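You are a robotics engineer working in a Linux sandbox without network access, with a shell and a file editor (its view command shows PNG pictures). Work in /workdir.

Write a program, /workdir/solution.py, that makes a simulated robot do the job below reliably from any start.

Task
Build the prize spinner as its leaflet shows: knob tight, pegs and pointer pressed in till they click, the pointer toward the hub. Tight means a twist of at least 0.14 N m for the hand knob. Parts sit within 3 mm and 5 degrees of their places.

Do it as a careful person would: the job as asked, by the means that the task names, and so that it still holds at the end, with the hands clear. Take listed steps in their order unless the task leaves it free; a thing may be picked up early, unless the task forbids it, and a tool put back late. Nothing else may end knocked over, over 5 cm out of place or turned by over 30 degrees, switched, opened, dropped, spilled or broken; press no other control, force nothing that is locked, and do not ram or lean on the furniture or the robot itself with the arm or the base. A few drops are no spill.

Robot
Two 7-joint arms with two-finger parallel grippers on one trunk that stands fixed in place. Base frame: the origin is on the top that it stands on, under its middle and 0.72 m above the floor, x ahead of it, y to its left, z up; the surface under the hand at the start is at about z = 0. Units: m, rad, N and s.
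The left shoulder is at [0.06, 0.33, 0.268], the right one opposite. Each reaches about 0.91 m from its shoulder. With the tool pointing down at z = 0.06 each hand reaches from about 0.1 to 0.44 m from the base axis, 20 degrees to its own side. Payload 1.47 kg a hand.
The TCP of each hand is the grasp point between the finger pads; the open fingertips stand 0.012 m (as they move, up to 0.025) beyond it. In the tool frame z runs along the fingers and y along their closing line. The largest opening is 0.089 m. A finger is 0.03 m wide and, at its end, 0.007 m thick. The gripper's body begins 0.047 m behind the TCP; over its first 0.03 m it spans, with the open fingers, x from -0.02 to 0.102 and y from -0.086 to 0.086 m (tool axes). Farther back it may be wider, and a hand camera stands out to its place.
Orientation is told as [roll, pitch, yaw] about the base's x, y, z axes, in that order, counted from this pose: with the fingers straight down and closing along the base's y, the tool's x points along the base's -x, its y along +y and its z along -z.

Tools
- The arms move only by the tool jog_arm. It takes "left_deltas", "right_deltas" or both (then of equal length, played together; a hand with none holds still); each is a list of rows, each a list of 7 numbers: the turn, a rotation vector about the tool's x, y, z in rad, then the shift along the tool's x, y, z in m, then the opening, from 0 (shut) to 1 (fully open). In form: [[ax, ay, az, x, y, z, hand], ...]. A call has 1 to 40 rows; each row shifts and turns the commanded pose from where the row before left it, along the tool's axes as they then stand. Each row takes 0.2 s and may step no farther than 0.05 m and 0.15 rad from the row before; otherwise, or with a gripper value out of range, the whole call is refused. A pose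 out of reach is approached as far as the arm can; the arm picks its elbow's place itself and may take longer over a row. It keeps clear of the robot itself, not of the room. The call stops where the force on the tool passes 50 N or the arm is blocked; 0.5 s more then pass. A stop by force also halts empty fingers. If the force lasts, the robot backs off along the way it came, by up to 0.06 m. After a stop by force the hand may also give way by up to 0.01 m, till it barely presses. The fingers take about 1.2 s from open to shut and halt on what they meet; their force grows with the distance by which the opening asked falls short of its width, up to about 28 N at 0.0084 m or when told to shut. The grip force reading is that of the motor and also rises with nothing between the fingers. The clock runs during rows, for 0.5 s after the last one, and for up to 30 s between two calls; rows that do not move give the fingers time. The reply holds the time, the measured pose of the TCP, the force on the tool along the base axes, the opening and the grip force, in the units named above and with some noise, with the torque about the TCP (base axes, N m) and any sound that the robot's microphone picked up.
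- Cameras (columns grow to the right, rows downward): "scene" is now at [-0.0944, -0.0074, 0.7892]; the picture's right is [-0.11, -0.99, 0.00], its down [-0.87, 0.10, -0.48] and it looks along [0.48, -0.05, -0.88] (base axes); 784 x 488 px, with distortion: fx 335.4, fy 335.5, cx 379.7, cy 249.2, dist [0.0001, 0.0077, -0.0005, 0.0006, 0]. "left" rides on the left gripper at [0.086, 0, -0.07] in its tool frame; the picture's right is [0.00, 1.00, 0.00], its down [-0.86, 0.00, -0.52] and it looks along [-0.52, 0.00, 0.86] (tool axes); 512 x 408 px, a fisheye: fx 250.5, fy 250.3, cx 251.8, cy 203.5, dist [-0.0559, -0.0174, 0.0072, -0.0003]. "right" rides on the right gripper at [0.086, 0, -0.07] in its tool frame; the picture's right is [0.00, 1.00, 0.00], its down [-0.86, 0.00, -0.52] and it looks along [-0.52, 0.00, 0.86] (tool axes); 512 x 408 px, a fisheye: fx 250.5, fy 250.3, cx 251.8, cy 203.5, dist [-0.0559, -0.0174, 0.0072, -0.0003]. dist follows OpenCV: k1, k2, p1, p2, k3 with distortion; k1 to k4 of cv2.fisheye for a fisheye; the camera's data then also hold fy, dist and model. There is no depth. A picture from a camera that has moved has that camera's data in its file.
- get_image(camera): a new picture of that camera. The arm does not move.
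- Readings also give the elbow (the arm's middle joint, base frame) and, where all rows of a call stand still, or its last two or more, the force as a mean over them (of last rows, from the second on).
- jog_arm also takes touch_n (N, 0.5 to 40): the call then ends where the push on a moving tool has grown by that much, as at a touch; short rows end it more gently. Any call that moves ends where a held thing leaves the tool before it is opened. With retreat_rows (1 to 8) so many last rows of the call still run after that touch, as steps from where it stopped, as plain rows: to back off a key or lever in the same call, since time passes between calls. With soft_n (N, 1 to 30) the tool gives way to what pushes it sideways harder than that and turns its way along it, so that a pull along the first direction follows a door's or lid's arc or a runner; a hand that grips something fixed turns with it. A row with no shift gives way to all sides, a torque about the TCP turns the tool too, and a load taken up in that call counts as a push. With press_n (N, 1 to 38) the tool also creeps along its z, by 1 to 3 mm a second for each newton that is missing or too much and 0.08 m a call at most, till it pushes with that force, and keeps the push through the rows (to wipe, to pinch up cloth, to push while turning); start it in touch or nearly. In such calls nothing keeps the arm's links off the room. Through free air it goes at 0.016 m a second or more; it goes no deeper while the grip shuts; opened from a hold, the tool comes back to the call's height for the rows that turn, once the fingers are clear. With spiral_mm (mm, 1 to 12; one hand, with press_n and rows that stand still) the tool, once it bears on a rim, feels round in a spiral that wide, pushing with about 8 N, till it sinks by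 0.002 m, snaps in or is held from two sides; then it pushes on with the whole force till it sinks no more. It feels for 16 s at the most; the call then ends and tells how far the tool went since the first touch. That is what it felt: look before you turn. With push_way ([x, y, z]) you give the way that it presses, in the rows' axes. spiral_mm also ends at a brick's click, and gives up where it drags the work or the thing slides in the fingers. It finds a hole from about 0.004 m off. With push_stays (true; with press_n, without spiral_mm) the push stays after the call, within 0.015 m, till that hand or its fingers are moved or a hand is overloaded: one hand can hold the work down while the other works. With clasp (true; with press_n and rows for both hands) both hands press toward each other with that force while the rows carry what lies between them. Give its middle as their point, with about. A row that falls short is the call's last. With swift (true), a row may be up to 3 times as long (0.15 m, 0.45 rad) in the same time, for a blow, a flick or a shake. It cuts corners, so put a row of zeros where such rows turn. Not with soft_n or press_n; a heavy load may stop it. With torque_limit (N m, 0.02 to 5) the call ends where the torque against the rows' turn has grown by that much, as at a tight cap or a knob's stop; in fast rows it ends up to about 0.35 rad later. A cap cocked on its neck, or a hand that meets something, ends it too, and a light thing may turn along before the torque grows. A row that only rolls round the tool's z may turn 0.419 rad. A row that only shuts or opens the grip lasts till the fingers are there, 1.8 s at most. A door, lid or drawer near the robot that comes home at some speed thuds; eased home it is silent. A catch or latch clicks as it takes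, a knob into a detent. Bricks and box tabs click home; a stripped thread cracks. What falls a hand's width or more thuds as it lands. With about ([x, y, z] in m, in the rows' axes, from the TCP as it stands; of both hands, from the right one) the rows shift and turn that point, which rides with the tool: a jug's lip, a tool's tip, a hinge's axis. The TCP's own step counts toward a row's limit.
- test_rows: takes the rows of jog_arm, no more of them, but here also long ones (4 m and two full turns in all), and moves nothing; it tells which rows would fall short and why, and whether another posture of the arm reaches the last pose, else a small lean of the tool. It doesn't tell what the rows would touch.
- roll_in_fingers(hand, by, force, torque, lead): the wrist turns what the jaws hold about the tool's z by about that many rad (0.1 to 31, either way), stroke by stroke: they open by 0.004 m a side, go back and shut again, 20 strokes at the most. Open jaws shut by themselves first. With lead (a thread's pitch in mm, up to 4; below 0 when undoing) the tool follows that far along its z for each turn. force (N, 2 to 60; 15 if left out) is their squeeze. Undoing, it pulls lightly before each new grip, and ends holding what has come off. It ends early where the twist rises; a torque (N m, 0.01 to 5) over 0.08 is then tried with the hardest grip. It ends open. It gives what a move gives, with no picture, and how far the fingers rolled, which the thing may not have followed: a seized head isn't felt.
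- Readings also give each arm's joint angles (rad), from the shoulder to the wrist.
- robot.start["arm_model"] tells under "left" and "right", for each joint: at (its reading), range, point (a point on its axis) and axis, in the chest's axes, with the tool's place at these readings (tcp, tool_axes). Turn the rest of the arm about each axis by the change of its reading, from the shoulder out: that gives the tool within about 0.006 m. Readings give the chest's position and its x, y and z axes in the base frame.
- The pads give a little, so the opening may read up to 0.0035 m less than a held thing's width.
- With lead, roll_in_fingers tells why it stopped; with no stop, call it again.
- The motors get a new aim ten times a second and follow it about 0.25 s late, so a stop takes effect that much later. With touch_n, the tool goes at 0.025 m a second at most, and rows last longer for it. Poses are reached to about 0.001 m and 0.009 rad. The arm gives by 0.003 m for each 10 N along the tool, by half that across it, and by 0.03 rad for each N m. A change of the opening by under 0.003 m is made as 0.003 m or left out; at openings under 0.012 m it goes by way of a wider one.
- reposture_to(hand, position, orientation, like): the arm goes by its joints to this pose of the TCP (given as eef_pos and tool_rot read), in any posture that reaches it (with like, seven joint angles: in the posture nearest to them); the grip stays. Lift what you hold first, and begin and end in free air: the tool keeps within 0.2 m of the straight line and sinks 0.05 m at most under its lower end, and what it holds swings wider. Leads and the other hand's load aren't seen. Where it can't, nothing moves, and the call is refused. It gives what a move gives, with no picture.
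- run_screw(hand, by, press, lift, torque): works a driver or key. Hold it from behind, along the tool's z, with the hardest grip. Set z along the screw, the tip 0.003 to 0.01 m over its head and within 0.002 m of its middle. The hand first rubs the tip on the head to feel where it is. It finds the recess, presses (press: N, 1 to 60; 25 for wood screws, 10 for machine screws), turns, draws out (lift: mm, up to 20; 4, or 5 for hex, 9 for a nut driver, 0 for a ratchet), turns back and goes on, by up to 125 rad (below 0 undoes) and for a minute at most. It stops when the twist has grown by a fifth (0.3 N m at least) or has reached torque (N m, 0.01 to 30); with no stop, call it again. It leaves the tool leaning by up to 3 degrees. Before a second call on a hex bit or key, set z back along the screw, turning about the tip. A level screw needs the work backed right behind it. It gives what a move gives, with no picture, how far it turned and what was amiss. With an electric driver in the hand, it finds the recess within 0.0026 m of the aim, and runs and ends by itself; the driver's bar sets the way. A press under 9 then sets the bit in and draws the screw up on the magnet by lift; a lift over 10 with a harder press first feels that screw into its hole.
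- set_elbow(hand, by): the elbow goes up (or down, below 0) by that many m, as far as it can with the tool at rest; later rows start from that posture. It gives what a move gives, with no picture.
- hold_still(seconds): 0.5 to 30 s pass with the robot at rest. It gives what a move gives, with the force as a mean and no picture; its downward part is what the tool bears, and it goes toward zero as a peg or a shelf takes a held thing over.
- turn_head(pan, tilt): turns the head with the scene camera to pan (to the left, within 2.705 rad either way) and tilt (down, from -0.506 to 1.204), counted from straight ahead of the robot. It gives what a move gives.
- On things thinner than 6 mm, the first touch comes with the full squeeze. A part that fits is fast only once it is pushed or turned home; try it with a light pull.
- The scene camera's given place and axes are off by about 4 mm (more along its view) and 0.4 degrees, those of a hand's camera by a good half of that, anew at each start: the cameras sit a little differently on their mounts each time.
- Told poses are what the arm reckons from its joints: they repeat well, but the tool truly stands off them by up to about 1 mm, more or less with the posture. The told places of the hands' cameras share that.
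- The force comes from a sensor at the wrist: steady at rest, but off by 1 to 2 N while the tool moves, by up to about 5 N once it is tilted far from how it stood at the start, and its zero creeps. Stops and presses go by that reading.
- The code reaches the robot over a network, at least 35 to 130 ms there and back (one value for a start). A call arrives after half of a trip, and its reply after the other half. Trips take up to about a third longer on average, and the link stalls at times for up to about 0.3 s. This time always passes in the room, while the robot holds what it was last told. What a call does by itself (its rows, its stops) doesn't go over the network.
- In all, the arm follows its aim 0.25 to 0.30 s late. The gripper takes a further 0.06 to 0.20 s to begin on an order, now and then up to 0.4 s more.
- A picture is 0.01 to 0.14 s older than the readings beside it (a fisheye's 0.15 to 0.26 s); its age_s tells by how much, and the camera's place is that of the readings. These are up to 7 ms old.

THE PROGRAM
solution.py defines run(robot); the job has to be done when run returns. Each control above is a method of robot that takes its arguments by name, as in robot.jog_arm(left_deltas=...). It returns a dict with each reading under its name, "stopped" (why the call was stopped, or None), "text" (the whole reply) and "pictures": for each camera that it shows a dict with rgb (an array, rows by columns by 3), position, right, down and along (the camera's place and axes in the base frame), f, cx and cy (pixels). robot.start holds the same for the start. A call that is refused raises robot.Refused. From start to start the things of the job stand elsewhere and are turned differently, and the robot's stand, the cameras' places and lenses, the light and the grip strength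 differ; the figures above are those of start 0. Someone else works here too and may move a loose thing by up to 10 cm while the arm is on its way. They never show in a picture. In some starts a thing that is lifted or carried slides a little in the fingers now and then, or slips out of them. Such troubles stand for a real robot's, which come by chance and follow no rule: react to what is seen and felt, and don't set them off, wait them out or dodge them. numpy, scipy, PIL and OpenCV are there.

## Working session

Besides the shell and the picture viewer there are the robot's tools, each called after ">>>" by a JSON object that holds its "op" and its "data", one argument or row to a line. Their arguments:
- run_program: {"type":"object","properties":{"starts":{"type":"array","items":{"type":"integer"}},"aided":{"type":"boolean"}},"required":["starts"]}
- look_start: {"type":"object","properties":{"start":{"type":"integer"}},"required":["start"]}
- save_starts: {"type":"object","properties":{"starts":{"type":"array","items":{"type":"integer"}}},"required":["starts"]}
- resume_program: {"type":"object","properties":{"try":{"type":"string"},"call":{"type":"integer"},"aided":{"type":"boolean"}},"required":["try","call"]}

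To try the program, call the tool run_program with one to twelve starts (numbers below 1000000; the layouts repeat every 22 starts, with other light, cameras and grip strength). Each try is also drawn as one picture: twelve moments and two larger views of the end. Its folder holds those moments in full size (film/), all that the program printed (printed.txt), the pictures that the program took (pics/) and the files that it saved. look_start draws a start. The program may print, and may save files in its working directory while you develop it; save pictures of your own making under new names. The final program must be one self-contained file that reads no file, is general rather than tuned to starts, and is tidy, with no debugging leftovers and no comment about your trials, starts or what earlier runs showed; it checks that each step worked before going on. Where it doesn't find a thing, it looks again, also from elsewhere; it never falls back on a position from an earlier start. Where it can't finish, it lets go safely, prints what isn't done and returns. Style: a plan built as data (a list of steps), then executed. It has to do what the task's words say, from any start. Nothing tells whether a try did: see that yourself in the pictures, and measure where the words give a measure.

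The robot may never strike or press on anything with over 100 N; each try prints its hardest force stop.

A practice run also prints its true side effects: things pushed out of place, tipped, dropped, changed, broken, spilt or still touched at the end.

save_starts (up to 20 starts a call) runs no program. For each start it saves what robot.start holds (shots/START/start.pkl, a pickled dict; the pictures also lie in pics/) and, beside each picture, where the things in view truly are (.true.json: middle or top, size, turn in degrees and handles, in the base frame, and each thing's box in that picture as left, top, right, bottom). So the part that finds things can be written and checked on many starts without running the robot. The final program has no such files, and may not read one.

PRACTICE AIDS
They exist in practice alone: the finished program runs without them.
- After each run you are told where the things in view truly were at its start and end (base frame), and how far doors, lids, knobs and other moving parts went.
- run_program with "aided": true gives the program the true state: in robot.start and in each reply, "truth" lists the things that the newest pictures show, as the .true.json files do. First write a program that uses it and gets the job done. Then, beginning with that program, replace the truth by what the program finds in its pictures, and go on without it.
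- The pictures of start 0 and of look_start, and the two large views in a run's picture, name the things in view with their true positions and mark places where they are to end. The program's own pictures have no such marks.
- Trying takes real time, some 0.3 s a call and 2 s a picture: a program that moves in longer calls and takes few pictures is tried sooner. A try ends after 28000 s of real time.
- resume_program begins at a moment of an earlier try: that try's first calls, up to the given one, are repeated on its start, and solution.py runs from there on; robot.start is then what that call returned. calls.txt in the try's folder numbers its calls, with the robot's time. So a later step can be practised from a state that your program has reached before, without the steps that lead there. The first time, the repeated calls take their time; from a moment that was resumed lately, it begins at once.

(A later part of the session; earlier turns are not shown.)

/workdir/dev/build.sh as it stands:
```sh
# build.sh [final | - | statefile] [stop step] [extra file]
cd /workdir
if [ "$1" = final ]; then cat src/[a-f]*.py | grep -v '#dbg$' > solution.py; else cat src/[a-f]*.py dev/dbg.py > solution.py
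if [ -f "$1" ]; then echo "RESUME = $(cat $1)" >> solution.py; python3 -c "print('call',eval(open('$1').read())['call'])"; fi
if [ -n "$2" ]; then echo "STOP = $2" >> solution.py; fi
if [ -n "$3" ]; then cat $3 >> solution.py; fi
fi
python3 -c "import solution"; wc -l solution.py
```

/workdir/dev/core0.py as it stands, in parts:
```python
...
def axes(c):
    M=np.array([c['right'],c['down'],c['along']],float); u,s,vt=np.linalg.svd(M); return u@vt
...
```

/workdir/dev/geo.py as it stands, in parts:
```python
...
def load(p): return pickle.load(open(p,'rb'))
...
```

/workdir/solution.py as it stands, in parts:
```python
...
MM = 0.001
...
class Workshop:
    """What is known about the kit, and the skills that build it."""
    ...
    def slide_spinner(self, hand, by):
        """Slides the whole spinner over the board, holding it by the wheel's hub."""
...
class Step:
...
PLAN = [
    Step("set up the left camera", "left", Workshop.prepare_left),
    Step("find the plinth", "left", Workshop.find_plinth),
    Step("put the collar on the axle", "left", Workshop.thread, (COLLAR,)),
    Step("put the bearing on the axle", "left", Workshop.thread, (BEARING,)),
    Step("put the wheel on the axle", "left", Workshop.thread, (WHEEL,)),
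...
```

>>> {"op": "run_program", "data": {
  "starts": [1000,1001,1002,1003,1004,1005,1006,1007,1008,1009,1010,1011]
}}

```text
start 1000: the program ran to its end; ended at 1059 s after 660 calls; force stops 0; side effects: none; picture: runs/072_start1000/film.png
truly, at the start (base frame, m): spinner plinth middle [0.317, -0.091, 0.055], turned -91.0 degrees; axle collar middle [0.25, 0.315, 0.019], turned -91.0 degrees; thrust bearing middle [0.248, 0.24, 0.017], turned -91.0 degrees; thick washer middle [0.375, -0.41, 0.022], turned -91.0 degrees; painted wheel middle [0.421, 0.26, 0.026], turned -91.0 degrees; wheel peg middle [0.234, -0.235, 0.029], turned -1.0 degrees; wheel peg middle [0.233, -0.293, 0.029], turned -1.0 degrees; wheel peg middle [0.231, -0.351, 0.029], turned -1.0 degrees; wheel peg middle [0.23, -0.409, 0.029], turned -1.0 degrees; wheel peg middle [0.294, -0.236, 0.029], turned -1.0 degrees; wheel peg middle [0.293, -0.294, 0.029], turned -1.0 degrees; wheel peg middle [0.291, -0.352, 0.029], turned -1.0 degrees; wheel peg middle [0.29, -0.41, 0.029], turned -1.0 degrees; hand knob middle [0.377, -0.332, 0.023], turned -1.0 degrees; wheel pointer middle [0.377, -0.252, 0.046], turned -91.0 degrees; spinner board middle [0.358, -0.042, 0.013], turned -91.0 degrees
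truly, at the end (base frame, m): spinner plinth middle [0.317, -0.092, 0.055], turned -91.0 degrees; thick washer middle [0.292, -0.091, 0.088], turned -150.0 degrees; painted wheel middle [0.292, -0.091, 0.072], turned -92.0 degrees; wheel peg middle [0.219, -0.058, 0.075], turned -95.0 degrees; wheel peg middle [0.217, -0.12, 0.075], turned -24.0 degrees; wheel peg middle [0.263, -0.016, 0.075], turned -95.0 degrees; wheel peg middle [0.365, -0.124, 0.075], turned 145.0 degrees; wheel peg middle [0.368, -0.062, 0.075], turned 146.0 degrees; wheel peg middle [0.321, -0.166, 0.075], turned 68.0 degrees; wheel peg middle [0.259, -0.164, 0.075], turned 33.0 degrees; wheel peg middle [0.325, -0.017, 0.076], turned -129.0 degrees; hand knob middle [0.292, -0.092, 0.102], turned 96.0 degrees; wheel pointer middle [0.398, -0.094, 0.056], turned -89.0 degrees; spinner board middle [0.358, -0.042, 0.013], turned -91.0 degrees; leaflet middle [0.632, -0.27, 0.133], turned -90.0 degrees; leaflet middle [0.632, 0.17, 0.133], turned -90.0 degrees
The spinner is built.

start 1001: the program ran to its end; ended at 1061 s after 667 calls; force stops 0; side effects: none; picture: runs/072_start1001/film.png
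truly, at the start (base frame, m): spinner plinth middle [0.309, -0.078, 0.055], turned -87.0 degrees; axle collar middle [0.213, 0.323, 0.019], turned -87.0 degrees; thrust bearing middle [0.216, 0.248, 0.017], turned -87.0 degrees; thick washer middle [0.39, -0.392, 0.022], turned -87.0 degrees; painted wheel middle [0.388, 0.28, 0.026], turned -87.0 degrees; wheel peg middle [0.236, -0.227, 0.029], turned 3.0 degrees; wheel peg middle [0.239, -0.285, 0.029], turned 3.0 degrees; wheel peg middle [0.242, -0.343, 0.029], turned 3.0 degrees; wheel peg middle [0.245, -0.4, 0.029], turned 3.0 degrees; wheel peg middle [0.296, -0.224, 0.029], turned 3.0 degrees; wheel peg middle [0.299, -0.282, 0.029], turned 3.0 degrees; wheel peg middle [0.302, -0.339, 0.029], turned 3.0 degrees; wheel peg middle [0.305, -0.397, 0.029], turned 3.0 degrees; hand knob middle [0.386, -0.314, 0.023], turned 3.0 degrees; wheel pointer middle [0.38, -0.234, 0.046], turned -87.0 degrees; spinner board middle [0.346, -0.026, 0.013], turned -87.0 degrees
truly, at the end (base frame, m): spinner plinth middle [0.309, -0.078, 0.055], turned -87.0 degrees; thick washer middle [0.284, -0.08, 0.088], turned -142.0 degrees; painted wheel middle [0.284, -0.079, 0.072], turned -88.0 degrees; wheel peg middle [0.25, -0.006, 0.076], turned -135.0 degrees; wheel peg middle [0.256, -0.155, 0.076], turned 25.0 degrees; wheel peg middle [0.211, -0.113, 0.075], turned 7.0 degrees; wheel peg middle [0.36, -0.107, 0.076], turned 147.0 degrees; wheel peg middle [0.312, -0.004, 0.076], turned -160.0 degrees; wheel peg middle [0.208, -0.052, 0.075], turned -63.0 degrees; wheel peg middle [0.318, -0.152, 0.076], turned 89.0 degrees; wheel peg middle [0.357, -0.045, 0.076], turned -169.0 degrees; hand knob middle [0.284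, -0.08, 0.102], turned 100.0 degrees; wheel pointer middle [0.39, -0.074, 0.056], turned -86.0 degrees; spinner board middle [0.346, -0.026, 0.013], turned -87.0 degrees; leaflet middle [0.632, 0.22, 0.133], turned -90.0 degrees; leaflet middle [0.632, -0.22, 0.133], turned -90.0 degrees
The spinner is built.

start 1002: the program ran to its end; ended at 1135 s after 726 calls; force stops 0; side effects: none; picture: runs/072_start1002/film.png
truly, at the start (base frame, m): spinner plinth middle [0.297, -0.074, 0.055], turned -89.0 degrees; axle collar middle [0.215, 0.33, 0.019], turned -89.0 degrees; thrust bearing middle [0.216, 0.255, 0.017], turned -89.0 degrees; thick washer middle [0.368, -0.391, 0.022], turned -89.0 degrees; painted wheel middle [0.389, 0.281, 0.026], turned -89.0 degrees; wheel peg middle [0.22, -0.22, 0.029], turned 1.0 degrees; wheel peg middle [0.221, -0.278, 0.029], turned 1.0 degrees; wheel peg middle [0.222, -0.336, 0.029], turned 1.0 degrees; wheel peg middle [0.223, -0.394, 0.029], turned 1.0 degrees; wheel peg middle [0.28, -0.219, 0.029], turned 1.0 degrees; wheel peg middle [0.281, -0.277, 0.029], turned 1.0 degrees; wheel peg middle [0.282, -0.335, 0.029], turned 1.0 degrees; wheel peg middle [0.283, -0.393, 0.029], turned 1.0 degrees; hand knob middle [0.366, -0.313, 0.023], turned 1.0 degrees; wheel pointer middle [0.363, -0.233, 0.046], turned -89.0 degrees; spinner board middle [0.336, -0.023, 0.013], turned -89.0 degrees
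truly, at the end (base frame, m): spinner plinth middle [0.296, -0.074, 0.055], turned -90.0 degrees; thick washer middle [0.271, -0.074, 0.088], turned -141.0 degrees; painted wheel middle [0.271, -0.074, 0.072], turned -89.0 degrees; wheel peg middle [0.345, -0.042, 0.076], turned 130.0 degrees; wheel peg middle [0.242, -0.148, 0.076], turned 23.0 degrees; wheel peg middle [0.197, -0.106, 0.076], turned -9.0 degrees; wheel peg middle [0.346, -0.104, 0.075], turned 145.0 degrees; wheel peg middle [0.301, 0.001, 0.075], turned -175.0 degrees; wheel peg middle [0.196, -0.044, 0.076], turned -66.0 degrees; wheel peg middle [0.303, -0.148, 0.076], turned 73.0 degrees; wheel peg middle [0.239, 0.0, 0.075], turned -84.0 degrees; hand knob middle [0.271, -0.074, 0.102], turned 98.0 degrees; wheel pointer middle [0.377, -0.075, 0.056], turned -88.0 degrees; spinner board middle [0.336, -0.023, 0.013], turned -89.0 degrees; leaflet middle [0.625, -0.342, 0.133], turned -90.0 degrees; leaflet middle [0.632, 0.17, 0.133], turned -90.0 degrees
The spinner is built.

start 1003: the program ran to its end; ended at 1050 s after 666 calls; force stops 0; side effects: none; picture: runs/072_start1003/film.png
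truly, at the start (base frame, m): spinner plinth middle [0.318, -0.079, 0.055], turned -91.0 degrees; axle collar middle [0.249, 0.327, 0.019], turned -91.0 degrees; thrust bearing middle [0.248, 0.252, 0.017], turned -91.0 degrees; thick washer middle [0.379, -0.398, 0.022], turned -91.0 degrees; painted wheel middle [0.421, 0.273, 0.026], turned -91.0 degrees; wheel peg middle [0.236, -0.223, 0.029], turned -1.0 degrees; wheel peg middle [0.236, -0.281, 0.029], turned -1.0 degrees; wheel peg middle [0.235, -0.339, 0.029], turned -1.0 degrees; wheel peg middle [0.234, -0.397, 0.029], turned -1.0 degrees; wheel peg middle [0.296, -0.223, 0.029], turned -1.0 degrees; wheel peg middle [0.296, -0.281, 0.029], turned -1.0 degrees; wheel peg middle [0.295, -0.339, 0.029], turned -1.0 degrees; wheel peg middle [0.294, -0.397, 0.029], turned -1.0 degrees; hand knob middle [0.38, -0.32, 0.023], turned -1.0 degrees; wheel pointer middle [0.38, -0.24, 0.046], turned -91.0 degrees; spinner board middle [0.359, -0.029, 0.013], turned -91.0 degrees
truly, at the end (base frame, m): spinner plinth middle [0.318, -0.08, 0.055], turned -92.0 degrees; thick washer middle [0.293, -0.078, 0.088], turned -147.0 degrees; painted wheel middle [0.293, -0.078, 0.072], turned -91.0 degrees; wheel peg middle [0.263, -0.004, 0.076], turned -139.0 degrees; wheel peg middle [0.219, -0.047, 0.075], turned -73.0 degrees; wheel peg middle [0.262, -0.152, 0.076], turned 29.0 degrees; wheel peg middle [0.367, -0.11, 0.076], turned 143.0 degrees; wheel peg middle [0.368, -0.048, 0.075], turned 143.0 degrees; wheel peg middle [0.219, -0.108, 0.075], turned -23.0 degrees; wheel peg middle [0.323, -0.153, 0.076], turned 71.0 degrees; wheel peg middle [0.325, -0.004, 0.076], turned -130.0 degrees; hand knob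 middle [0.293, -0.079, 0.102], turned 87.0 degrees; wheel pointer middle [0.399, -0.083, 0.056], turned -90.0 degrees; spinner board middle [0.359, -0.029, 0.013], turned -91.0 degrees; leaflet middle [0.632, -0.27, 0.133], turned -90.0 degrees; leaflet middle [0.632, 0.17, 0.133], turned -90.0 degrees
The spinner is built.

start 1004: the program ran to its end; ended at 1090 s after 645 calls; force stops 0; side effects: none; picture: runs/072_start1004/film.png
truly, at the start (base frame, m): spinner plinth middle [0.313, -0.085, 0.055], turned -90.0 degrees; axle collar middle [0.235, 0.319, 0.019], turned -90.0 degrees; thrust bearing middle [0.236, 0.244, 0.017], turned -90.0 degrees; thick washer middle [0.381, -0.403, 0.022], turned -90.0 degrees; painted wheel middle [0.408, 0.268, 0.026], turned -90.0 degrees; wheel peg middle [0.235, -0.231, 0.029], turned 0.0 degrees; wheel peg middle [0.235, -0.289, 0.029], turned 0.0 degrees; wheel peg middle [0.236, -0.347, 0.029], turned 0.0 degrees; wheel peg middle [0.236, -0.405, 0.029], turned 0.0 degrees; wheel peg middle [0.295, -0.231, 0.029], turned 0.0 degrees; wheel peg middle [0.295, -0.289, 0.029], turned 0.0 degrees; wheel peg middle [0.296, -0.347, 0.029], turned 0.0 degrees; wheel peg middle [0.296, -0.405, 0.029], turned 0.0 degrees; hand knob middle [0.38, -0.325, 0.023], turned 0.0 degrees; wheel pointer middle [0.378, -0.245, 0.046], turned -90.0 degrees; spinner board middle [0.353, -0.035, 0.013], turned -90.0 degrees
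truly, at the end (base frame, m): spinner plinth middle [0.313, -0.085, 0.055], turned -90.0 degrees; thick washer middle [0.288, -0.085, 0.088], turned -148.0 degrees; painted wheel middle [0.288, -0.085, 0.072], turned -90.0 degrees; wheel peg middle [0.319, -0.011, 0.075], turned 178.0 degrees; wheel peg middle [0.214, -0.116, 0.075], turned -22.0 degrees; wheel peg middle [0.214, -0.055, 0.075], turned -51.0 degrees; wheel peg middle [0.363, -0.115, 0.075], turned 147.0 degrees; wheel peg middle [0.362, -0.054, 0.076], turned 164.0 degrees; wheel peg middle [0.258, -0.159, 0.075], turned 23.0 degrees; wheel peg middle [0.32, -0.159, 0.075], turned 79.0 degrees; wheel peg middle [0.257, -0.011, 0.076], turned -82.0 degrees; hand knob middle [0.288, -0.085, 0.102], turned 97.0 degrees; wheel pointer middle [0.395, -0.085, 0.056], turned -88.0 degrees; spinner board middle [0.353, -0.035, 0.013], turned -90.0 degrees; leaflet middle [0.632, 0.22, 0.133], turned -90.0 degrees; leaflet middle [0.634, -0.247, 0.133], turned -90.0 degrees
The spinner is built.

start 1005: the program ran to its end; ended at 1135 s after 683 calls; force stops 0; side effects: none; picture: runs/072_start1005/film.png
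truly, at the start (base frame, m): spinner plinth middle [0.3, -0.087, 0.055], turned -91.0 degrees; axle collar middle [0.234, 0.32, 0.019], turned -91.0 degrees; thrust bearing middle [0.233, 0.245, 0.017], turned -91.0 degrees; thick washer middle [0.358, -0.406, 0.022], turned -91.0 degrees; painted wheel middle [0.406, 0.264, 0.026], turned -91.0 degrees; wheel peg middle [0.217, -0.23, 0.029], turned -1.0 degrees; wheel peg middle [0.216, -0.288, 0.029], turned -1.0 degrees; wheel peg middle [0.215, -0.346, 0.029], turned -1.0 degrees; wheel peg middle [0.213, -0.404, 0.029], turned -1.0 degrees; wheel peg middle [0.277, -0.231, 0.029], turned -1.0 degrees; wheel peg middle [0.276, -0.289, 0.029], turned -1.0 degrees; wheel peg middle [0.275, -0.347, 0.029], turned -1.0 degrees; wheel peg middle [0.273, -0.405, 0.029], turned -1.0 degrees; hand knob middle [0.36, -0.328, 0.023], turned -1.0 degrees; wheel pointer middle [0.36, -0.248, 0.046], turned -91.0 degrees; spinner board middle [0.342, -0.038, 0.013], turned -91.0 degrees
truly, at the end (base frame, m): spinner plinth middle [0.3, -0.087, 0.055], turned -91.0 degrees; thick washer middle [0.276, -0.086, 0.088], turned -145.0 degrees; painted wheel middle [0.276, -0.086, 0.072], turned -91.0 degrees; wheel peg middle [0.308, -0.012, 0.076], turned 174.0 degrees; wheel peg middle [0.201, -0.115, 0.075], turned -24.0 degrees; wheel peg middle [0.202, -0.054, 0.075], turned -33.0 degrees; wheel peg middle [0.35, -0.118, 0.075], turned 144.0 degrees; wheel peg middle [0.247, -0.011, 0.075], turned -125.0 degrees; wheel peg middle [0.243, -0.159, 0.076], turned 22.0 degrees; wheel peg middle [0.305, -0.161, 0.076], turned 80.0 degrees; wheel peg middle [0.351, -0.057, 0.075], turned -174.0 degrees; hand knob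 middle [0.275, -0.086, 0.102], turned 98.0 degrees; wheel pointer middle [0.382, -0.089, 0.056], turned -90.0 degrees; spinner board middle [0.342, -0.038, 0.013], turned -91.0 degrees; leaflet middle [0.632, -0.27, 0.133], turned -90.0 degrees; leaflet middle [0.632, 0.17, 0.133], turned -90.0 degrees
The spinner is built.

start 1006: the program ran to its end; ended at 1021 s after 591 calls; force stops 0; side effects: none; picture: runs/072_start1006/film.png
truly, at the start (base frame, m): spinner plinth middle [0.301, -0.074, 0.055], turned -91.0 degrees; axle collar middle [0.234, 0.332, 0.019], turned -91.0 degrees; thrust bearing middle [0.232, 0.257, 0.017], turned -91.0 degrees; thick washer middle [0.36, -0.393, 0.022], turned -91.0 degrees; painted wheel middle [0.406, 0.277, 0.026], turned -91.0 degrees; wheel peg middle [0.218, -0.217, 0.029], turned -1.0 degrees; wheel peg middle [0.217, -0.275, 0.029], turned -1.0 degrees; wheel peg middle [0.216, -0.333, 0.029], turned -1.0 degrees; wheel peg middle [0.215, -0.391, 0.029], turned -1.0 degrees; wheel peg middle [0.278, -0.219, 0.029], turned -1.0 degrees; wheel peg middle [0.277, -0.277, 0.029], turned -1.0 degrees; wheel peg middle [0.276, -0.335, 0.029], turned -1.0 degrees; wheel peg middle [0.275, -0.393, 0.029], turned -1.0 degrees; hand knob middle [0.361, -0.315, 0.023], turned -1.0 degrees; wheel pointer middle [0.361, -0.235, 0.046], turned -91.0 degrees; spinner board middle [0.342, -0.025, 0.013], turned -91.0 degrees
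truly, at the end (base frame, m): spinner plinth middle [0.301, -0.074, 0.055], turned -91.0 degrees; thick washer middle [0.276, -0.073, 0.088], turned -144.0 degrees; painted wheel middle [0.276, -0.073, 0.072], turned -91.0 degrees; wheel peg middle [0.247, 0.002, 0.075], turned -141.0 degrees; wheel peg middle [0.244, -0.147, 0.076], turned 19.0 degrees; wheel peg middle [0.202, -0.04, 0.076], turned -66.0 degrees; wheel peg middle [0.35, -0.106, 0.075], turned 143.0 degrees; wheel peg middle [0.351, -0.044, 0.076], turned 130.0 degrees; wheel peg middle [0.201, -0.102, 0.075], turned -25.0 degrees; wheel peg middle [0.305, -0.148, 0.076], turned 69.0 degrees; wheel peg middle [0.309, 0.0, 0.076], turned -129.0 degrees; hand knob middle [0.276, -0.074, 0.102], turned 95.0 degrees; wheel pointer middle [0.382, -0.076, 0.056], turned -90.0 degrees; spinner board middle [0.342, -0.025, 0.013], turned -91.0 degrees; leaflet middle [0.627, -0.279, 0.133], turned -90.0 degrees; leaflet middle [0.632, 0.17, 0.133], turned -90.0 degrees
The spinner is built.

start 1007: the program ran to its end; ended at 1037 s after 628 calls; force stops 0; side effects: none; picture: runs/072_start1007/film.png
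truly, at the start (base frame, m): spinner plinth middle [0.313, -0.079, 0.055], turned -91.0 degrees; axle collar middle [0.243, 0.327, 0.019], turned -91.0 degrees; thrust bearing middle [0.242, 0.252, 0.017], turned -91.0 degrees; thick washer middle [0.374, -0.398, 0.022], turned -91.0 degrees; painted wheel middle [0.415, 0.273, 0.026], turned -91.0 degrees; wheel peg middle [0.231, -0.223, 0.029], turned -1.0 degrees; wheel peg middle [0.23, -0.281, 0.029], turned -1.0 degrees; wheel peg middle [0.229, -0.339, 0.029], turned -1.0 degrees; wheel peg middle [0.229, -0.397, 0.029], turned -1.0 degrees; wheel peg middle [0.291, -0.224, 0.029], turned -1.0 degrees; wheel peg middle [0.29, -0.282, 0.029], turned -1.0 degrees; wheel peg middle [0.289, -0.34, 0.029], turned -1.0 degrees; wheel peg middle [0.289, -0.398, 0.029], turned -1.0 degrees; hand knob middle [0.375, -0.32, 0.023], turned -1.0 degrees; wheel pointer middle [0.374, -0.24, 0.046], turned -91.0 degrees; spinner board middle [0.353, -0.03, 0.013], turned -91.0 degrees
truly, at the end (base frame, m): spinner plinth middle [0.312, -0.079, 0.055], turned -91.0 degrees; thick washer middle [0.287, -0.078, 0.088], turned -145.0 degrees; painted wheel middle [0.287, -0.078, 0.072], turned -90.0 degrees; wheel peg middle [0.257, -0.004, 0.075], turned -141.0 degrees; wheel peg middle [0.213, -0.108, 0.076], turned -24.0 degrees; wheel peg middle [0.213, -0.047, 0.076], turned -63.0 degrees; wheel peg middle [0.361, -0.109, 0.076], turned 143.0 degrees; wheel peg middle [0.318, -0.004, 0.076], turned -174.0 degrees; wheel peg middle [0.256, -0.152, 0.076], turned 22.0 degrees; wheel peg middle [0.318, -0.152, 0.076], turned 71.0 degrees; wheel peg middle [0.362, -0.047, 0.075], turned -173.0 degrees; hand knob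 middle [0.287, -0.078, 0.102], turned 93.0 degrees; wheel pointer middle [0.393, -0.081, 0.056], turned -89.0 degrees; spinner board middle [0.353, -0.03, 0.013], turned -91.0 degrees; leaflet middle [0.632, -0.27, 0.133], turned -90.0 degrees; leaflet middle [0.632, 0.17, 0.133], turned -90.0 degrees
The spinner is built.

start 1008: the program ran to its end; ended at 1004 s after 626 calls; force stops 0; side effects: none; picture: runs/072_start1008/film.png
truly, at the start (base frame, m): spinner plinth middle [0.3, -0.078, 0.055], turned -89.0 degrees; axle collar middle [0.218, 0.325, 0.019], turned -89.0 degrees; thrust bearing middle [0.219, 0.25, 0.017], turned -89.0 degrees; thick washer middle [0.371, -0.395, 0.022], turned -89.0 degrees; painted wheel middle [0.392, 0.276, 0.026], turned -89.0 degrees; wheel peg middle [0.223, -0.225, 0.029], turned 1.0 degrees; wheel peg middle [0.224, -0.283, 0.029], turned 1.0 degrees; wheel peg middle [0.225, -0.341, 0.029], turned 1.0 degrees; wheel peg middle [0.226, -0.399, 0.029], turned 1.0 degrees; wheel peg middle [0.283, -0.224, 0.029], turned 1.0 degrees; wheel peg middle [0.284, -0.282, 0.029], turned 1.0 degrees; wheel peg middle [0.285, -0.34, 0.029], turned 1.0 degrees; wheel peg middle [0.286, -0.398, 0.029], turned 1.0 degrees; hand knob middle [0.369, -0.317, 0.023], turned 1.0 degrees; wheel pointer middle [0.366, -0.237, 0.046], turned -89.0 degrees; spinner board middle [0.339, -0.028, 0.013], turned -89.0 degrees
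truly, at the end (base frame, m): spinner plinth middle [0.3, -0.079, 0.055], turned -89.0 degrees; thick washer middle [0.276, -0.079, 0.088], turned -146.0 degrees; painted wheel middle [0.276, -0.079, 0.072], turned -89.0 degrees; wheel peg middle [0.244, -0.005, 0.076], turned -137.0 degrees; wheel peg middle [0.202, -0.111, 0.076], turned -21.0 degrees; wheel peg middle [0.201, -0.05, 0.076], turned -54.0 degrees; wheel peg middle [0.351, -0.109, 0.076], turned 146.0 degrees; wheel peg middle [0.305, -0.004, 0.076], turned -151.0 degrees; wheel peg middle [0.246, -0.154, 0.076], turned 22.0 degrees; wheel peg middle [0.308, -0.153, 0.076], turned 82.0 degrees; wheel peg middle [0.349, -0.047, 0.076], turned -170.0 degrees; hand knob middle [0.275, -0.079, 0.102], turned 98.0 degrees; wheel pointer middle [0.382, -0.078, 0.056], turned -89.0 degrees; spinner board middle [0.339, -0.028, 0.013], turned -89.0 degrees; leaflet middle [0.63, -0.273, 0.133], turned -88.0 degrees; leaflet middle [0.632, 0.17, 0.133], turned -90.0 degrees
The spinner is built.

start 1009: the program ran to its end; ended at 1037 s after 636 calls; force stops 0; side effects: none; picture: runs/072_start1009/film.png
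truly, at the start (base frame, m): spinner plinth middle [0.308, -0.078, 0.055], turned -91.0 degrees; axle collar middle [0.242, 0.328, 0.019], turned -91.0 degrees; thrust bearing middle [0.241, 0.253, 0.017], turned -91.0 degrees; thick washer middle [0.366, -0.398, 0.022], turned -91.0 degrees; painted wheel middle [0.414, 0.272, 0.026], turned -91.0 degrees; wheel peg middle [0.225, -0.221, 0.029], turned -1.0 degrees; wheel peg middle [0.224, -0.279, 0.029], turned -1.0 degrees; wheel peg middle [0.222, -0.337, 0.029], turned -1.0 degrees; wheel peg middle [0.221, -0.395, 0.029], turned -1.0 degrees; wheel peg middle [0.285, -0.223, 0.029], turned -1.0 degrees; wheel peg middle [0.284, -0.281, 0.029], turned -1.0 degrees; wheel peg middle [0.282, -0.339, 0.029], turned -1.0 degrees; wheel peg middle [0.281, -0.397, 0.029], turned -1.0 degrees; hand knob middle [0.368, -0.32, 0.023], turned -1.0 degrees; wheel pointer middle [0.368, -0.24, 0.046], turned -91.0 degrees; spinner board middle [0.349, -0.029, 0.013], turned -91.0 degrees
truly, at the end (base frame, m): spinner plinth middle [0.308, -0.078, 0.055], turned -91.0 degrees; thick washer middle [0.284, -0.077, 0.088], turned -160.0 degrees; painted wheel middle [0.284, -0.077, 0.072], turned -92.0 degrees; wheel peg middle [0.255, -0.002, 0.076], turned -142.0 degrees; wheel peg middle [0.251, -0.15, 0.075], turned 20.0 degrees; wheel peg middle [0.209, -0.106, 0.075], turned -15.0 degrees; wheel peg middle [0.357, -0.11, 0.075], turned 142.0 degrees; wheel peg middle [0.359, -0.049, 0.075], turned 137.0 degrees; wheel peg middle [0.21, -0.044, 0.075], turned -71.0 degrees; wheel peg middle [0.312, -0.152, 0.076], turned 71.0 degrees; wheel peg middle [0.316, -0.004, 0.076], turned -130.0 degrees; hand knob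 middle [0.283, -0.078, 0.102], turned 94.0 degrees; wheel pointer middle [0.39, -0.081, 0.056], turned -90.0 degrees; spinner board middle [0.349, -0.029, 0.013], turned -91.0 degrees; leaflet middle [0.632, 0.22, 0.133], turned -90.0 degrees; leaflet middle [0.632, -0.22, 0.133], turned -90.0 degrees
The spinner is built.

start 1010: the program ran to its end; ended at 1154 s after 713 calls; force stops 0; side effects: none; picture: runs/072_start1010/film.png
truly, at the start (base frame, m): spinner plinth middle [0.311, -0.09, 0.055], turned -90.0 degrees; axle collar middle [0.236, 0.316, 0.019], turned -90.0 degrees; thrust bearing middle [0.236, 0.241, 0.017], turned -90.0 degrees; thick washer middle [0.376, -0.408, 0.022], turned -90.0 degrees; painted wheel middle [0.409, 0.263, 0.026], turned -90.0 degrees; wheel peg middle [0.231, -0.234, 0.029], turned 0.0 degrees; wheel peg middle [0.231, -0.292, 0.029], turned 0.0 degrees; wheel peg middle [0.231, -0.35, 0.029], turned 0.0 degrees; wheel peg middle [0.231, -0.408, 0.029], turned 0.0 degrees; wheel peg middle [0.291, -0.235, 0.029], turned 0.0 degrees; wheel peg middle [0.291, -0.293, 0.029], turned 0.0 degrees; wheel peg middle [0.291, -0.351, 0.029], turned 0.0 degrees; wheel peg middle [0.291, -0.409, 0.029], turned 0.0 degrees; hand knob middle [0.376, -0.33, 0.023], turned 0.0 degrees; wheel pointer middle [0.375, -0.25, 0.046], turned -90.0 degrees; spinner board middle [0.351, -0.04, 0.013], turned -90.0 degrees
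truly, at the end (base frame, m): spinner plinth middle [0.311, -0.091, 0.055], turned -91.0 degrees; thick washer middle [0.286, -0.091, 0.088], turned -148.0 degrees; painted wheel middle [0.286, -0.091, 0.072], turned -91.0 degrees; wheel peg middle [0.212, -0.059, 0.076], turned -95.0 degrees; wheel peg middle [0.211, -0.12, 0.076], turned -23.0 degrees; wheel peg middle [0.256, -0.016, 0.076], turned -88.0 degrees; wheel peg middle [0.36, -0.122, 0.075], turned 146.0 degrees; wheel peg middle [0.361, -0.061, 0.075], turned 153.0 degrees; wheel peg middle [0.316, -0.165, 0.076], turned 69.0 degrees; wheel peg middle [0.254, -0.164, 0.075], turned 34.0 degrees; wheel peg middle [0.318, -0.017, 0.075], turned -127.0 degrees; hand knob middle [0.286, -0.091, 0.102], turned 96.0 degrees; wheel pointer middle [0.392, -0.093, 0.056], turned -89.0 degrees; spinner board middle [0.351, -0.04, 0.013], turned -90.0 degrees; leaflet middle [0.632, -0.27, 0.133], turned -90.0 degrees; leaflet middle [0.632, 0.17, 0.133], turned -90.0 degrees
The spinner is built.

start 1011: the program ran to its end; ended at 1008 s after 613 calls; force stops 0; side effects: none; picture: runs/072_start1011/film.png
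truly, at the start (base frame, m): spinner plinth middle [0.294, -0.077, 0.055], turned -91.0 degrees; axle collar middle [0.227, 0.33, 0.019], turned -91.0 degrees; thrust bearing middle [0.226, 0.255, 0.017], turned -91.0 degrees; thick washer middle [0.353, -0.396, 0.022], turned -91.0 degrees; painted wheel middle [0.399, 0.274, 0.026], turned -91.0 degrees; wheel peg middle [0.212, -0.22, 0.029], turned -1.0 degrees; wheel peg middle [0.21, -0.278, 0.029], turned -1.0 degrees; wheel peg middle [0.209, -0.336, 0.029], turned -1.0 degrees; wheel peg middle [0.208, -0.394, 0.029], turned -1.0 degrees; wheel peg middle [0.272, -0.221, 0.029], turned -1.0 degrees; wheel peg middle [0.27, -0.279, 0.029], turned -1.0 degrees; wheel peg middle [0.269, -0.337, 0.029], turned -1.0 degrees; wheel peg middle [0.268, -0.395, 0.029], turned -1.0 degrees; hand knob middle [0.355, -0.318, 0.023], turned -1.0 degrees; wheel pointer middle [0.355, -0.238, 0.046], turned -91.0 degrees; spinner board middle [0.335, -0.027, 0.013], turned -91.0 degrees
truly, at the end (base frame, m): spinner plinth middle [0.293, -0.078, 0.055], turned -91.0 degrees; thick washer middle [0.268, -0.077, 0.088], turned -145.0 degrees; painted wheel middle [0.268, -0.077, 0.072], turned -92.0 degrees; wheel peg middle [0.235, -0.15, 0.075], turned -8.0 degrees; wheel peg middle [0.193, -0.105, 0.076], turned -28.0 degrees; wheel peg middle [0.24, -0.001, 0.075], turned -112.0 degrees; wheel peg middle [0.342, -0.111, 0.076], turned 142.0 degrees; wheel peg middle [0.344, -0.049, 0.076], turned 131.0 degrees; wheel peg middle [0.195, -0.043, 0.075], turned -71.0 degrees; wheel peg middle [0.296, -0.152, 0.076], turned 71.0 degrees; wheel peg middle [0.302, -0.004, 0.075], turned -132.0 degrees; hand knob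 middle [0.268, -0.077, 0.102], turned 98.0 degrees; wheel pointer middle [0.375, -0.08, 0.056], turned -90.0 degrees; spinner board middle [0.335, -0.028, 0.013], turned -91.0 degrees; leaflet middle [0.631, -0.281, 0.133], turned -92.0 degrees; leaflet middle [0.632, 0.17, 0.133], turned -90.0 degrees
The spinner is built.
```

```bash
cd /workdir && ls runs/072_start1000 && head -5 runs/072_start1000/calls.txt | cut -c1-300 && for d in runs/072_start*; do echo "$d: printed: $(grep -v '^$' $d/printed.txt | tr '\n' '|' | cut -c1-200) snaps $(grep -c -i -E 'snap|click' $d/calls.txt) thud $(grep -c -i thud $d/calls.txt) left $(grep -c 'left the tool' $d/calls.txt) torque $(grep -c 'torque asked' $d/calls.txt)"; done; grep -n roll_in runs/072_start1000/calls.txt | cut -c1-300
```

```text
calls.txt
film
film.png
pics
printed.txt
solution.py
1 2.8 s jog_arm
2 3.3 s get_image
3 5.0 s jog_arm
4 5.5 s get_image
5 6.9 s jog_arm
runs/072_start1000: printed: The spinner is built.| snaps 0 thud 0 left 0 torque 0
runs/072_start1001: printed: The spinner is built.| snaps 0 thud 0 left 0 torque 0
runs/072_start1002: printed: The spinner is built.| snaps 0 thud 0 left 0 torque 0
runs/072_start1003: printed: The spinner is built.| snaps 0 thud 0 left 0 torque 0
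runs/072_start1004: printed: The spinner is built.| snaps 0 thud 0 left 0 torque 0
runs/072_start1005: printed: The spinner is built.| snaps 0 thud 0 left 0 torque 0
runs/072_start1006: printed: The spinner is built.| snaps 0 thud 0 left 0 torque 0
runs/072_start1007: printed: The spinner is built.| snaps 0 thud 0 left 0 torque 0
runs/072_start1008: printed: The spinner is built.| snaps 0 thud 0 left 0 torque 0
runs/072_start1009: printed: The spinner is built.| snaps 0 thud 0 left 0 torque 0
runs/072_start1010: printed: The spinner is built.| snaps 0 thud 0 left 0 torque 0
runs/072_start1011: printed: The spinner is built.| snaps 0 thud 0 left 0 torque 0
175:175 303.3 s roll_in_fingers
179:179 372.9 s roll_in_fingers
183:183 403.3 s roll_in_fingers
```

View /workdir/runs/072_start1002/film.png

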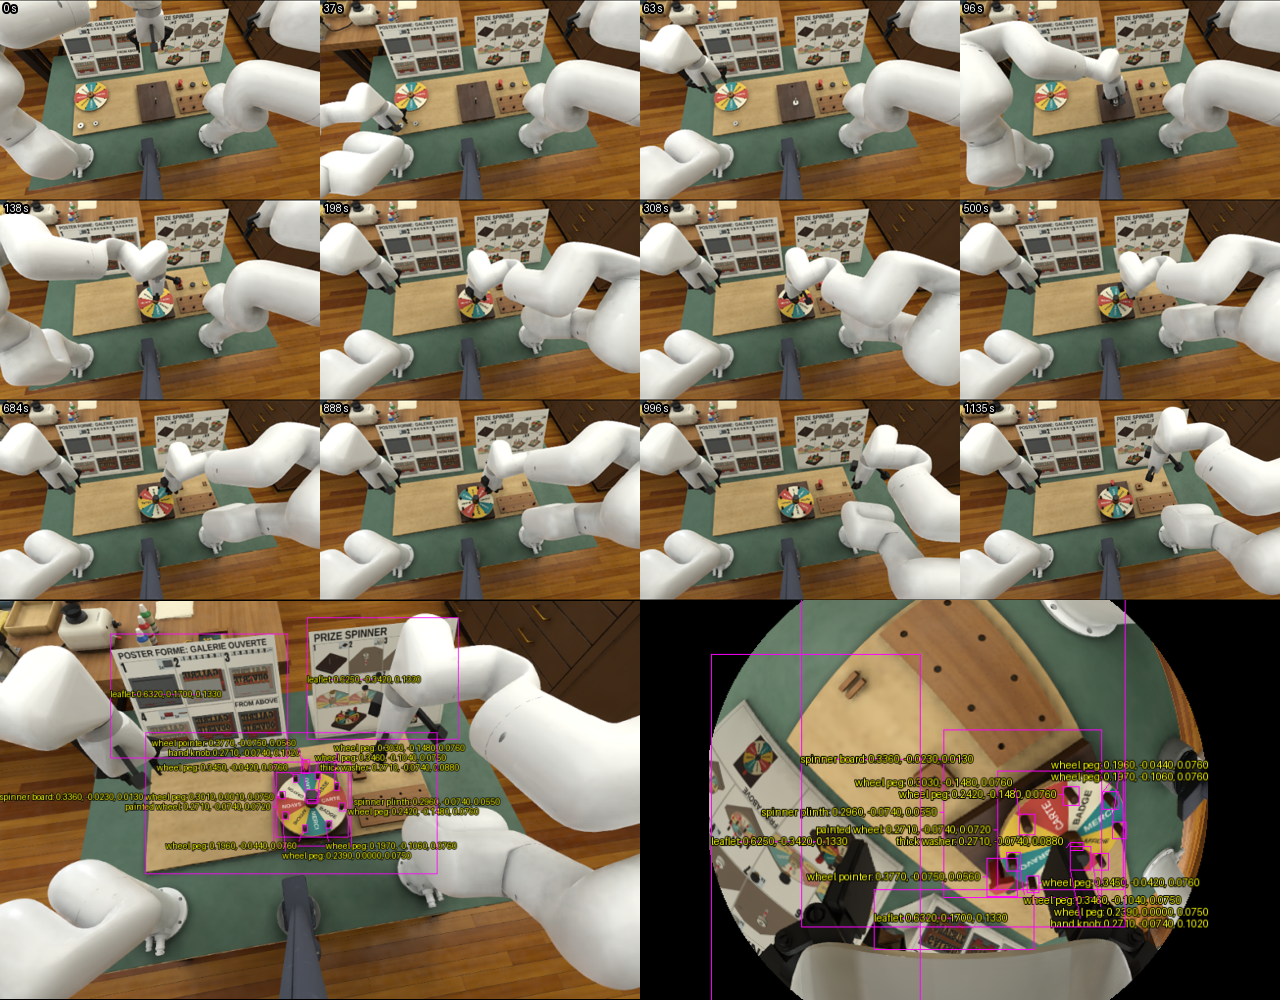

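```bash
cd /workdir && cat > dev/t_leaf.py <<'E'
import glob,pickle,numpy as np,sys
for d in sorted(glob.glob('/workdir/runs/0[5-7]*_start*')):
    last=None; prev=None
    for f in sorted(glob.glob(d+'/look*.pkl')):
        p,r,tr=pickle.load(open(f,'rb'))
        if not tr: break
        side='left' if 'left' in f.split('/')[-1] else 'right'
        for t in tr:
            if t['name']=='leaflet' and t['centre'][1]<0:
                c=np.array(t['centre'])
                if last is not None and np.linalg.norm(c-last)>0.0015:
                    print(d.split('/')[-1],prev,'->',f.split('/')[-1],'t',r['t'],last,c,t.get('tilt'),t.get('turn'),t.get('size'),'tcp',r['right_eef_pos'])
                last=c; prev=(f.split('/')[-1][4:7],r['t'],r['right_eef_pos'])
E
python3 dev/t_leaf.py | cut -c1-260 | head -40
```

```text
(no output)
```

```bash
cd /workdir && python3 - <<'E'
import glob,pickle
names=set()
for f in sorted(glob.glob('runs/070_start1/look*.pkl')):
    p,r,tr=pickle.load(open(f,'rb'))
    names|={t['name'] for t in tr or []}
print(names)
E
ls runs/072_start1002/film runs/072_start1011/film; ls runs/072_start1002/pics | wc -l; ls runs/072_start1002/pics | head -8; cat runs/072_start1002/pics/$(ls runs/072_start1002/pics | grep json | sed -n 40p)
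```

```text
{'spinner plinth', 'painted wheel', 'wheel pointer', 'spinner board', 'thrust bearing', 'thick washer', 'leaflet', 'wheel peg', 'axle collar', 'hand knob'}
runs/072_start1002/film:
00_0s.png
01_37s.png
02_63s.png
03_96s.png
04_138s.png
05_198s.png
06_308s.png
07_500s.png
08_684s.png
09_888s.png
10_996s.png
11_1135s.png

runs/072_start1011/film:
00_0s.png
01_37s.png
02_63s.png
03_97s.png
04_127s.png
05_181s.png
06_227s.png
07_451s.png
08_562s.png
09_773s.png
10_905s.png
11_1008s.png
232
000_left.json
000_left.png
000_right.json
000_right.png
000_scene.json
000_scene.png
002_left.json
002_left.png
{"position": [0.2976, -0.3645, 0.1172], "right": [-0.6131, 0.7899, 0.002], "down": [0.6771, 0.5243, 0.5164], "along": [0.4069, 0.318, -0.8564], "f": 250.5, "cx": 251.8, "cy": 203.5, "fy": 250.3, "dist": [-0.0559, -0.0174, 0.0072, -0.0003], "model": "fisheye", "age_s": 0.21}
```

```bash
cd /workdir && python3 - <<'E'
import glob,pickle,cv2,numpy as np
print([(f.split('/')[-1][4:7],[t['centre'] for t in pickle.load(open(f,'rb'))[2] if t['name']=='leaflet']) for f in sorted(glob.glob('runs/070_start1/look*.pkl')) if any(t['name']=='leaflet' for t in pickle.load(open(f,'rb'))[2])])
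rows=[]
for s in (1004,1006,1008,1011):
    fs=sorted(glob.glob(f'runs/072_start{s}/film/*.png'))
    ims=[]
    for f in fs[:8]+fs[-1:]:
        im=cv2.imread(f); h,w=im.shape[:2]
        c=cv2.resize(im[0:int(.5*h),int(.42*w):int(.80*w)],(200,165))
        cv2.putText(c,f.split('_')[-1][:-4],(2,160),0,.5,(0,255,255),1); ims.append(c)
    rows.append(np.hstack(ims))
cv2.imwrite('v/a.png',np.vstack(rows))
E
```

```text
[('000', [[0.632, 0.17, 0.133]]), ('001', [[0.632, 0.17, 0.133]]), ('002', [[0.632, 0.17, 0.133]]), ('003', [[0.632, 0.17, 0.133]]), ('004', [[0.632, 0.17, 0.133]]), ('006', [[0.632, 0.17, 0.133]]), ('007', [[0.626, -0.294, 0.133]]), ('013', [[0.632, 0.17, 0.133]]), ('020', [[0.632, 0.17, 0.133]]), ('021', [[0.632, 0.17, 0.133]]), ('022', [[0.632, 0.17, 0.133]]), ('023', [[0.632, 0.17, 0.133]]), ('032', [[0.626, -0.294, 0.133]]), ('033', [[0.626, -0.294, 0.133]]), ('034', [[0.626, -0.294, 0.133]]), ('039', [[0.626, -0.294, 0.133]]), ('040', [[0.626, -0.294, 0.133]]), ('041', [[0.626, -0.294, 0.133]])]
```

View /workdir/v/a.png

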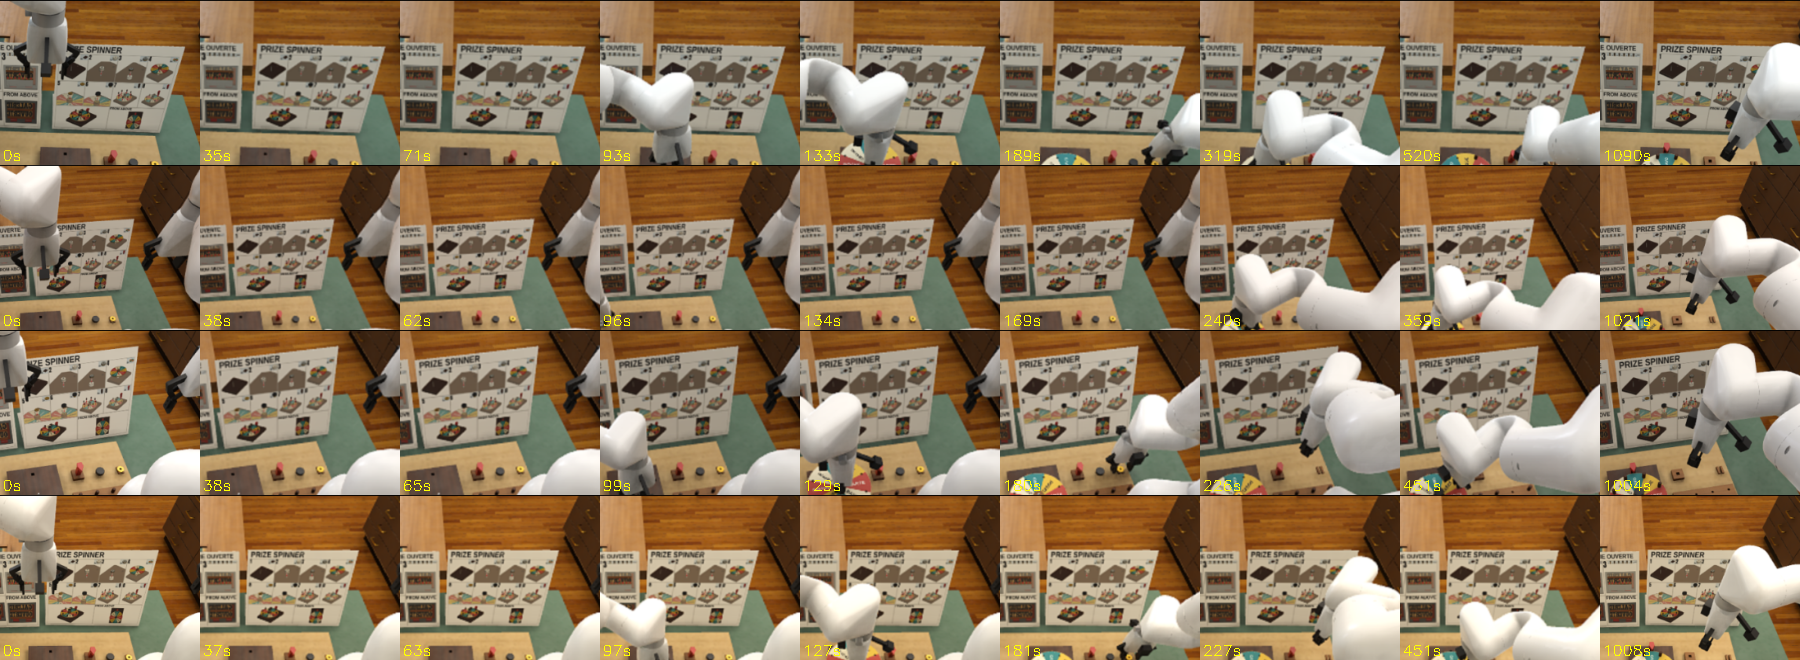

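```bash
cd /workdir && python3 - <<'E'
import glob,cv2,numpy as np,json
fs=sorted(glob.glob('runs/072_start1002/film/*.png'))
ims=[]
for f in [fs[i] for i in (0,4,5,6,7,11)]:
    im=cv2.imread(f); h,w=im.shape[:2]
    c=cv2.resize(im[0:int(.6*h),int(.35*w):int(.85*w)],(400,300))
    cv2.putText(c,f.split('_')[-1][:-4],(2,290),0,.7,(0,255,255),2); ims.append(c)
cv2.imwrite('v/a.png',np.vstack([np.hstack(ims[:3]),np.hstack(ims[3:])]))
E
awk '$2>190 && $2<312' runs/072_start1002/calls.txt | grep -v jog_arm | tr '\n' ';'; for n in $(awk '$2>190 && $2<312 && $4=="get_image"{print $1}' runs/072_start1002/calls.txt); do python3 -c "
import json;d=json.load(open('runs/072_start1002/pics/%03d_right.json'%$n));print($n,d['position'])"; done
```

```text
150 204.2 s get_image;152 207.6 s get_image;154 210.4 s get_image;159 221.4 s get_image;164 227.5 s get_image;168 233.5 s get_image;179 307.7 s roll_in_fingers;154 [0.4519, -0.3898, 0.1151]Traceback (most recent call last):
  File "<string>", line 2, in <module>
    import json;d=json.load(open('runs/072_start1002/pics/%03d_right.json'%150));print(150,d['position'])
                            ~~~~^^^^^^^^^^^^^^^^^^^^^^^^^^^^^^^^^^^^^^^^^^^^^^^
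FileNotFoundError: [Errno 2] No such file or directory: 'runs/072_start1002/pics/150_right.json'
Traceback (most recent call last):
  File "<string>", line 2, in <module>
    import json;d=json.load(open('runs/072_start1002/pics/%03d_right.json'%152));print(152,d['position'])
                            ~~~~^^^^^^^^^^^^^^^^^^^^^^^^^^^^^^^^^^^^^^^^^^^^^^^
FileNotFoundError: [Errno 2] No such file or directory: 'runs/072_start1002/pics/152_right.json'
Traceback (most recent call last):
  File "<string>", line 2, in <module>
    import json;d=json.load(open('runs/072_start1002/pics/%03d_right.json'%159));print(159,d['position'])
                            ~~~~^^^^^^^^^^^^^^^^^^^^^^^^^^^^^^^^^^^^^^^^^^^^^^^
FileNotFoundError: [Errno 2] No such file or directory: 'runs/072_start1002/pics/159_right.json'
Traceback (most recent call last):
  File "<string>", line 2, in <module>
    import json;d=json.load(open('runs/072_start1002/pics/%03d_right.json'%164));print(164,d['position'])
                            ~~~~^^^^^^^^^^^^^^^^^^^^^^^^^^^^^^^^^^^^^^^^^^^^^^^
FileNotFoundError: [Errno 2] No such file or directory: 'runs/072_start1002/pics/164_right.json'
Traceback (most recent call last):
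  File "<string>", line 2, in <module>
    import json;d=json.load(open('runs/072_start1002/pics/%03d_right.json'%168));print(168,d['position'])
                            ~~~~^^^^^^^^^^^^^^^^^^^^^^^^^^^^^^^^^^^^^^^^^^^^^^^
FileNotFoundError: [Errno 2] No such file or directory: 'runs/072_start1002/pics/168_right.json'
```

View /workdir/v/a.png

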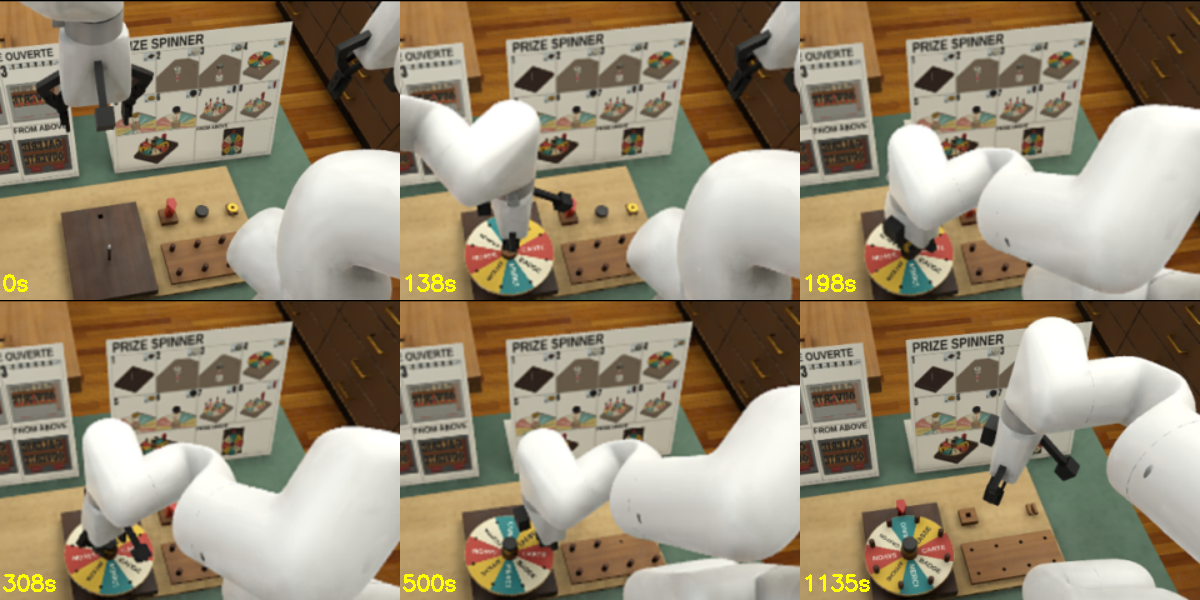

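```bash
cd /workdir && cp solution.py final_v11.py && for d in runs/069_start*; do echo -n "$(grep '^   ~' $d/printed.txt | grep -c -E 'heard:.*(snap|click)') "; done; echo; cat > dev/e_slide.py <<'E'

_check = Workshop.check_pegs
def _check_and_slide(shop, hand):
    _check(shop, hand)
    if not shop.slid.any():
        shop.slide_spinner(hand, 0.06 * shop.plinth.axes[:, 1])
        print("SLID", shop.slid / MM)
PLAN[24] = Step("check the pegs", "right", _check_and_slide)
E
sh dev/build.sh runs/069_start302/state24.txt 99 dev/e_slide.py
```

```text
9 9 9 9 9 9 9 9 9 9 9 9 
call 616
2057 solution.py
```

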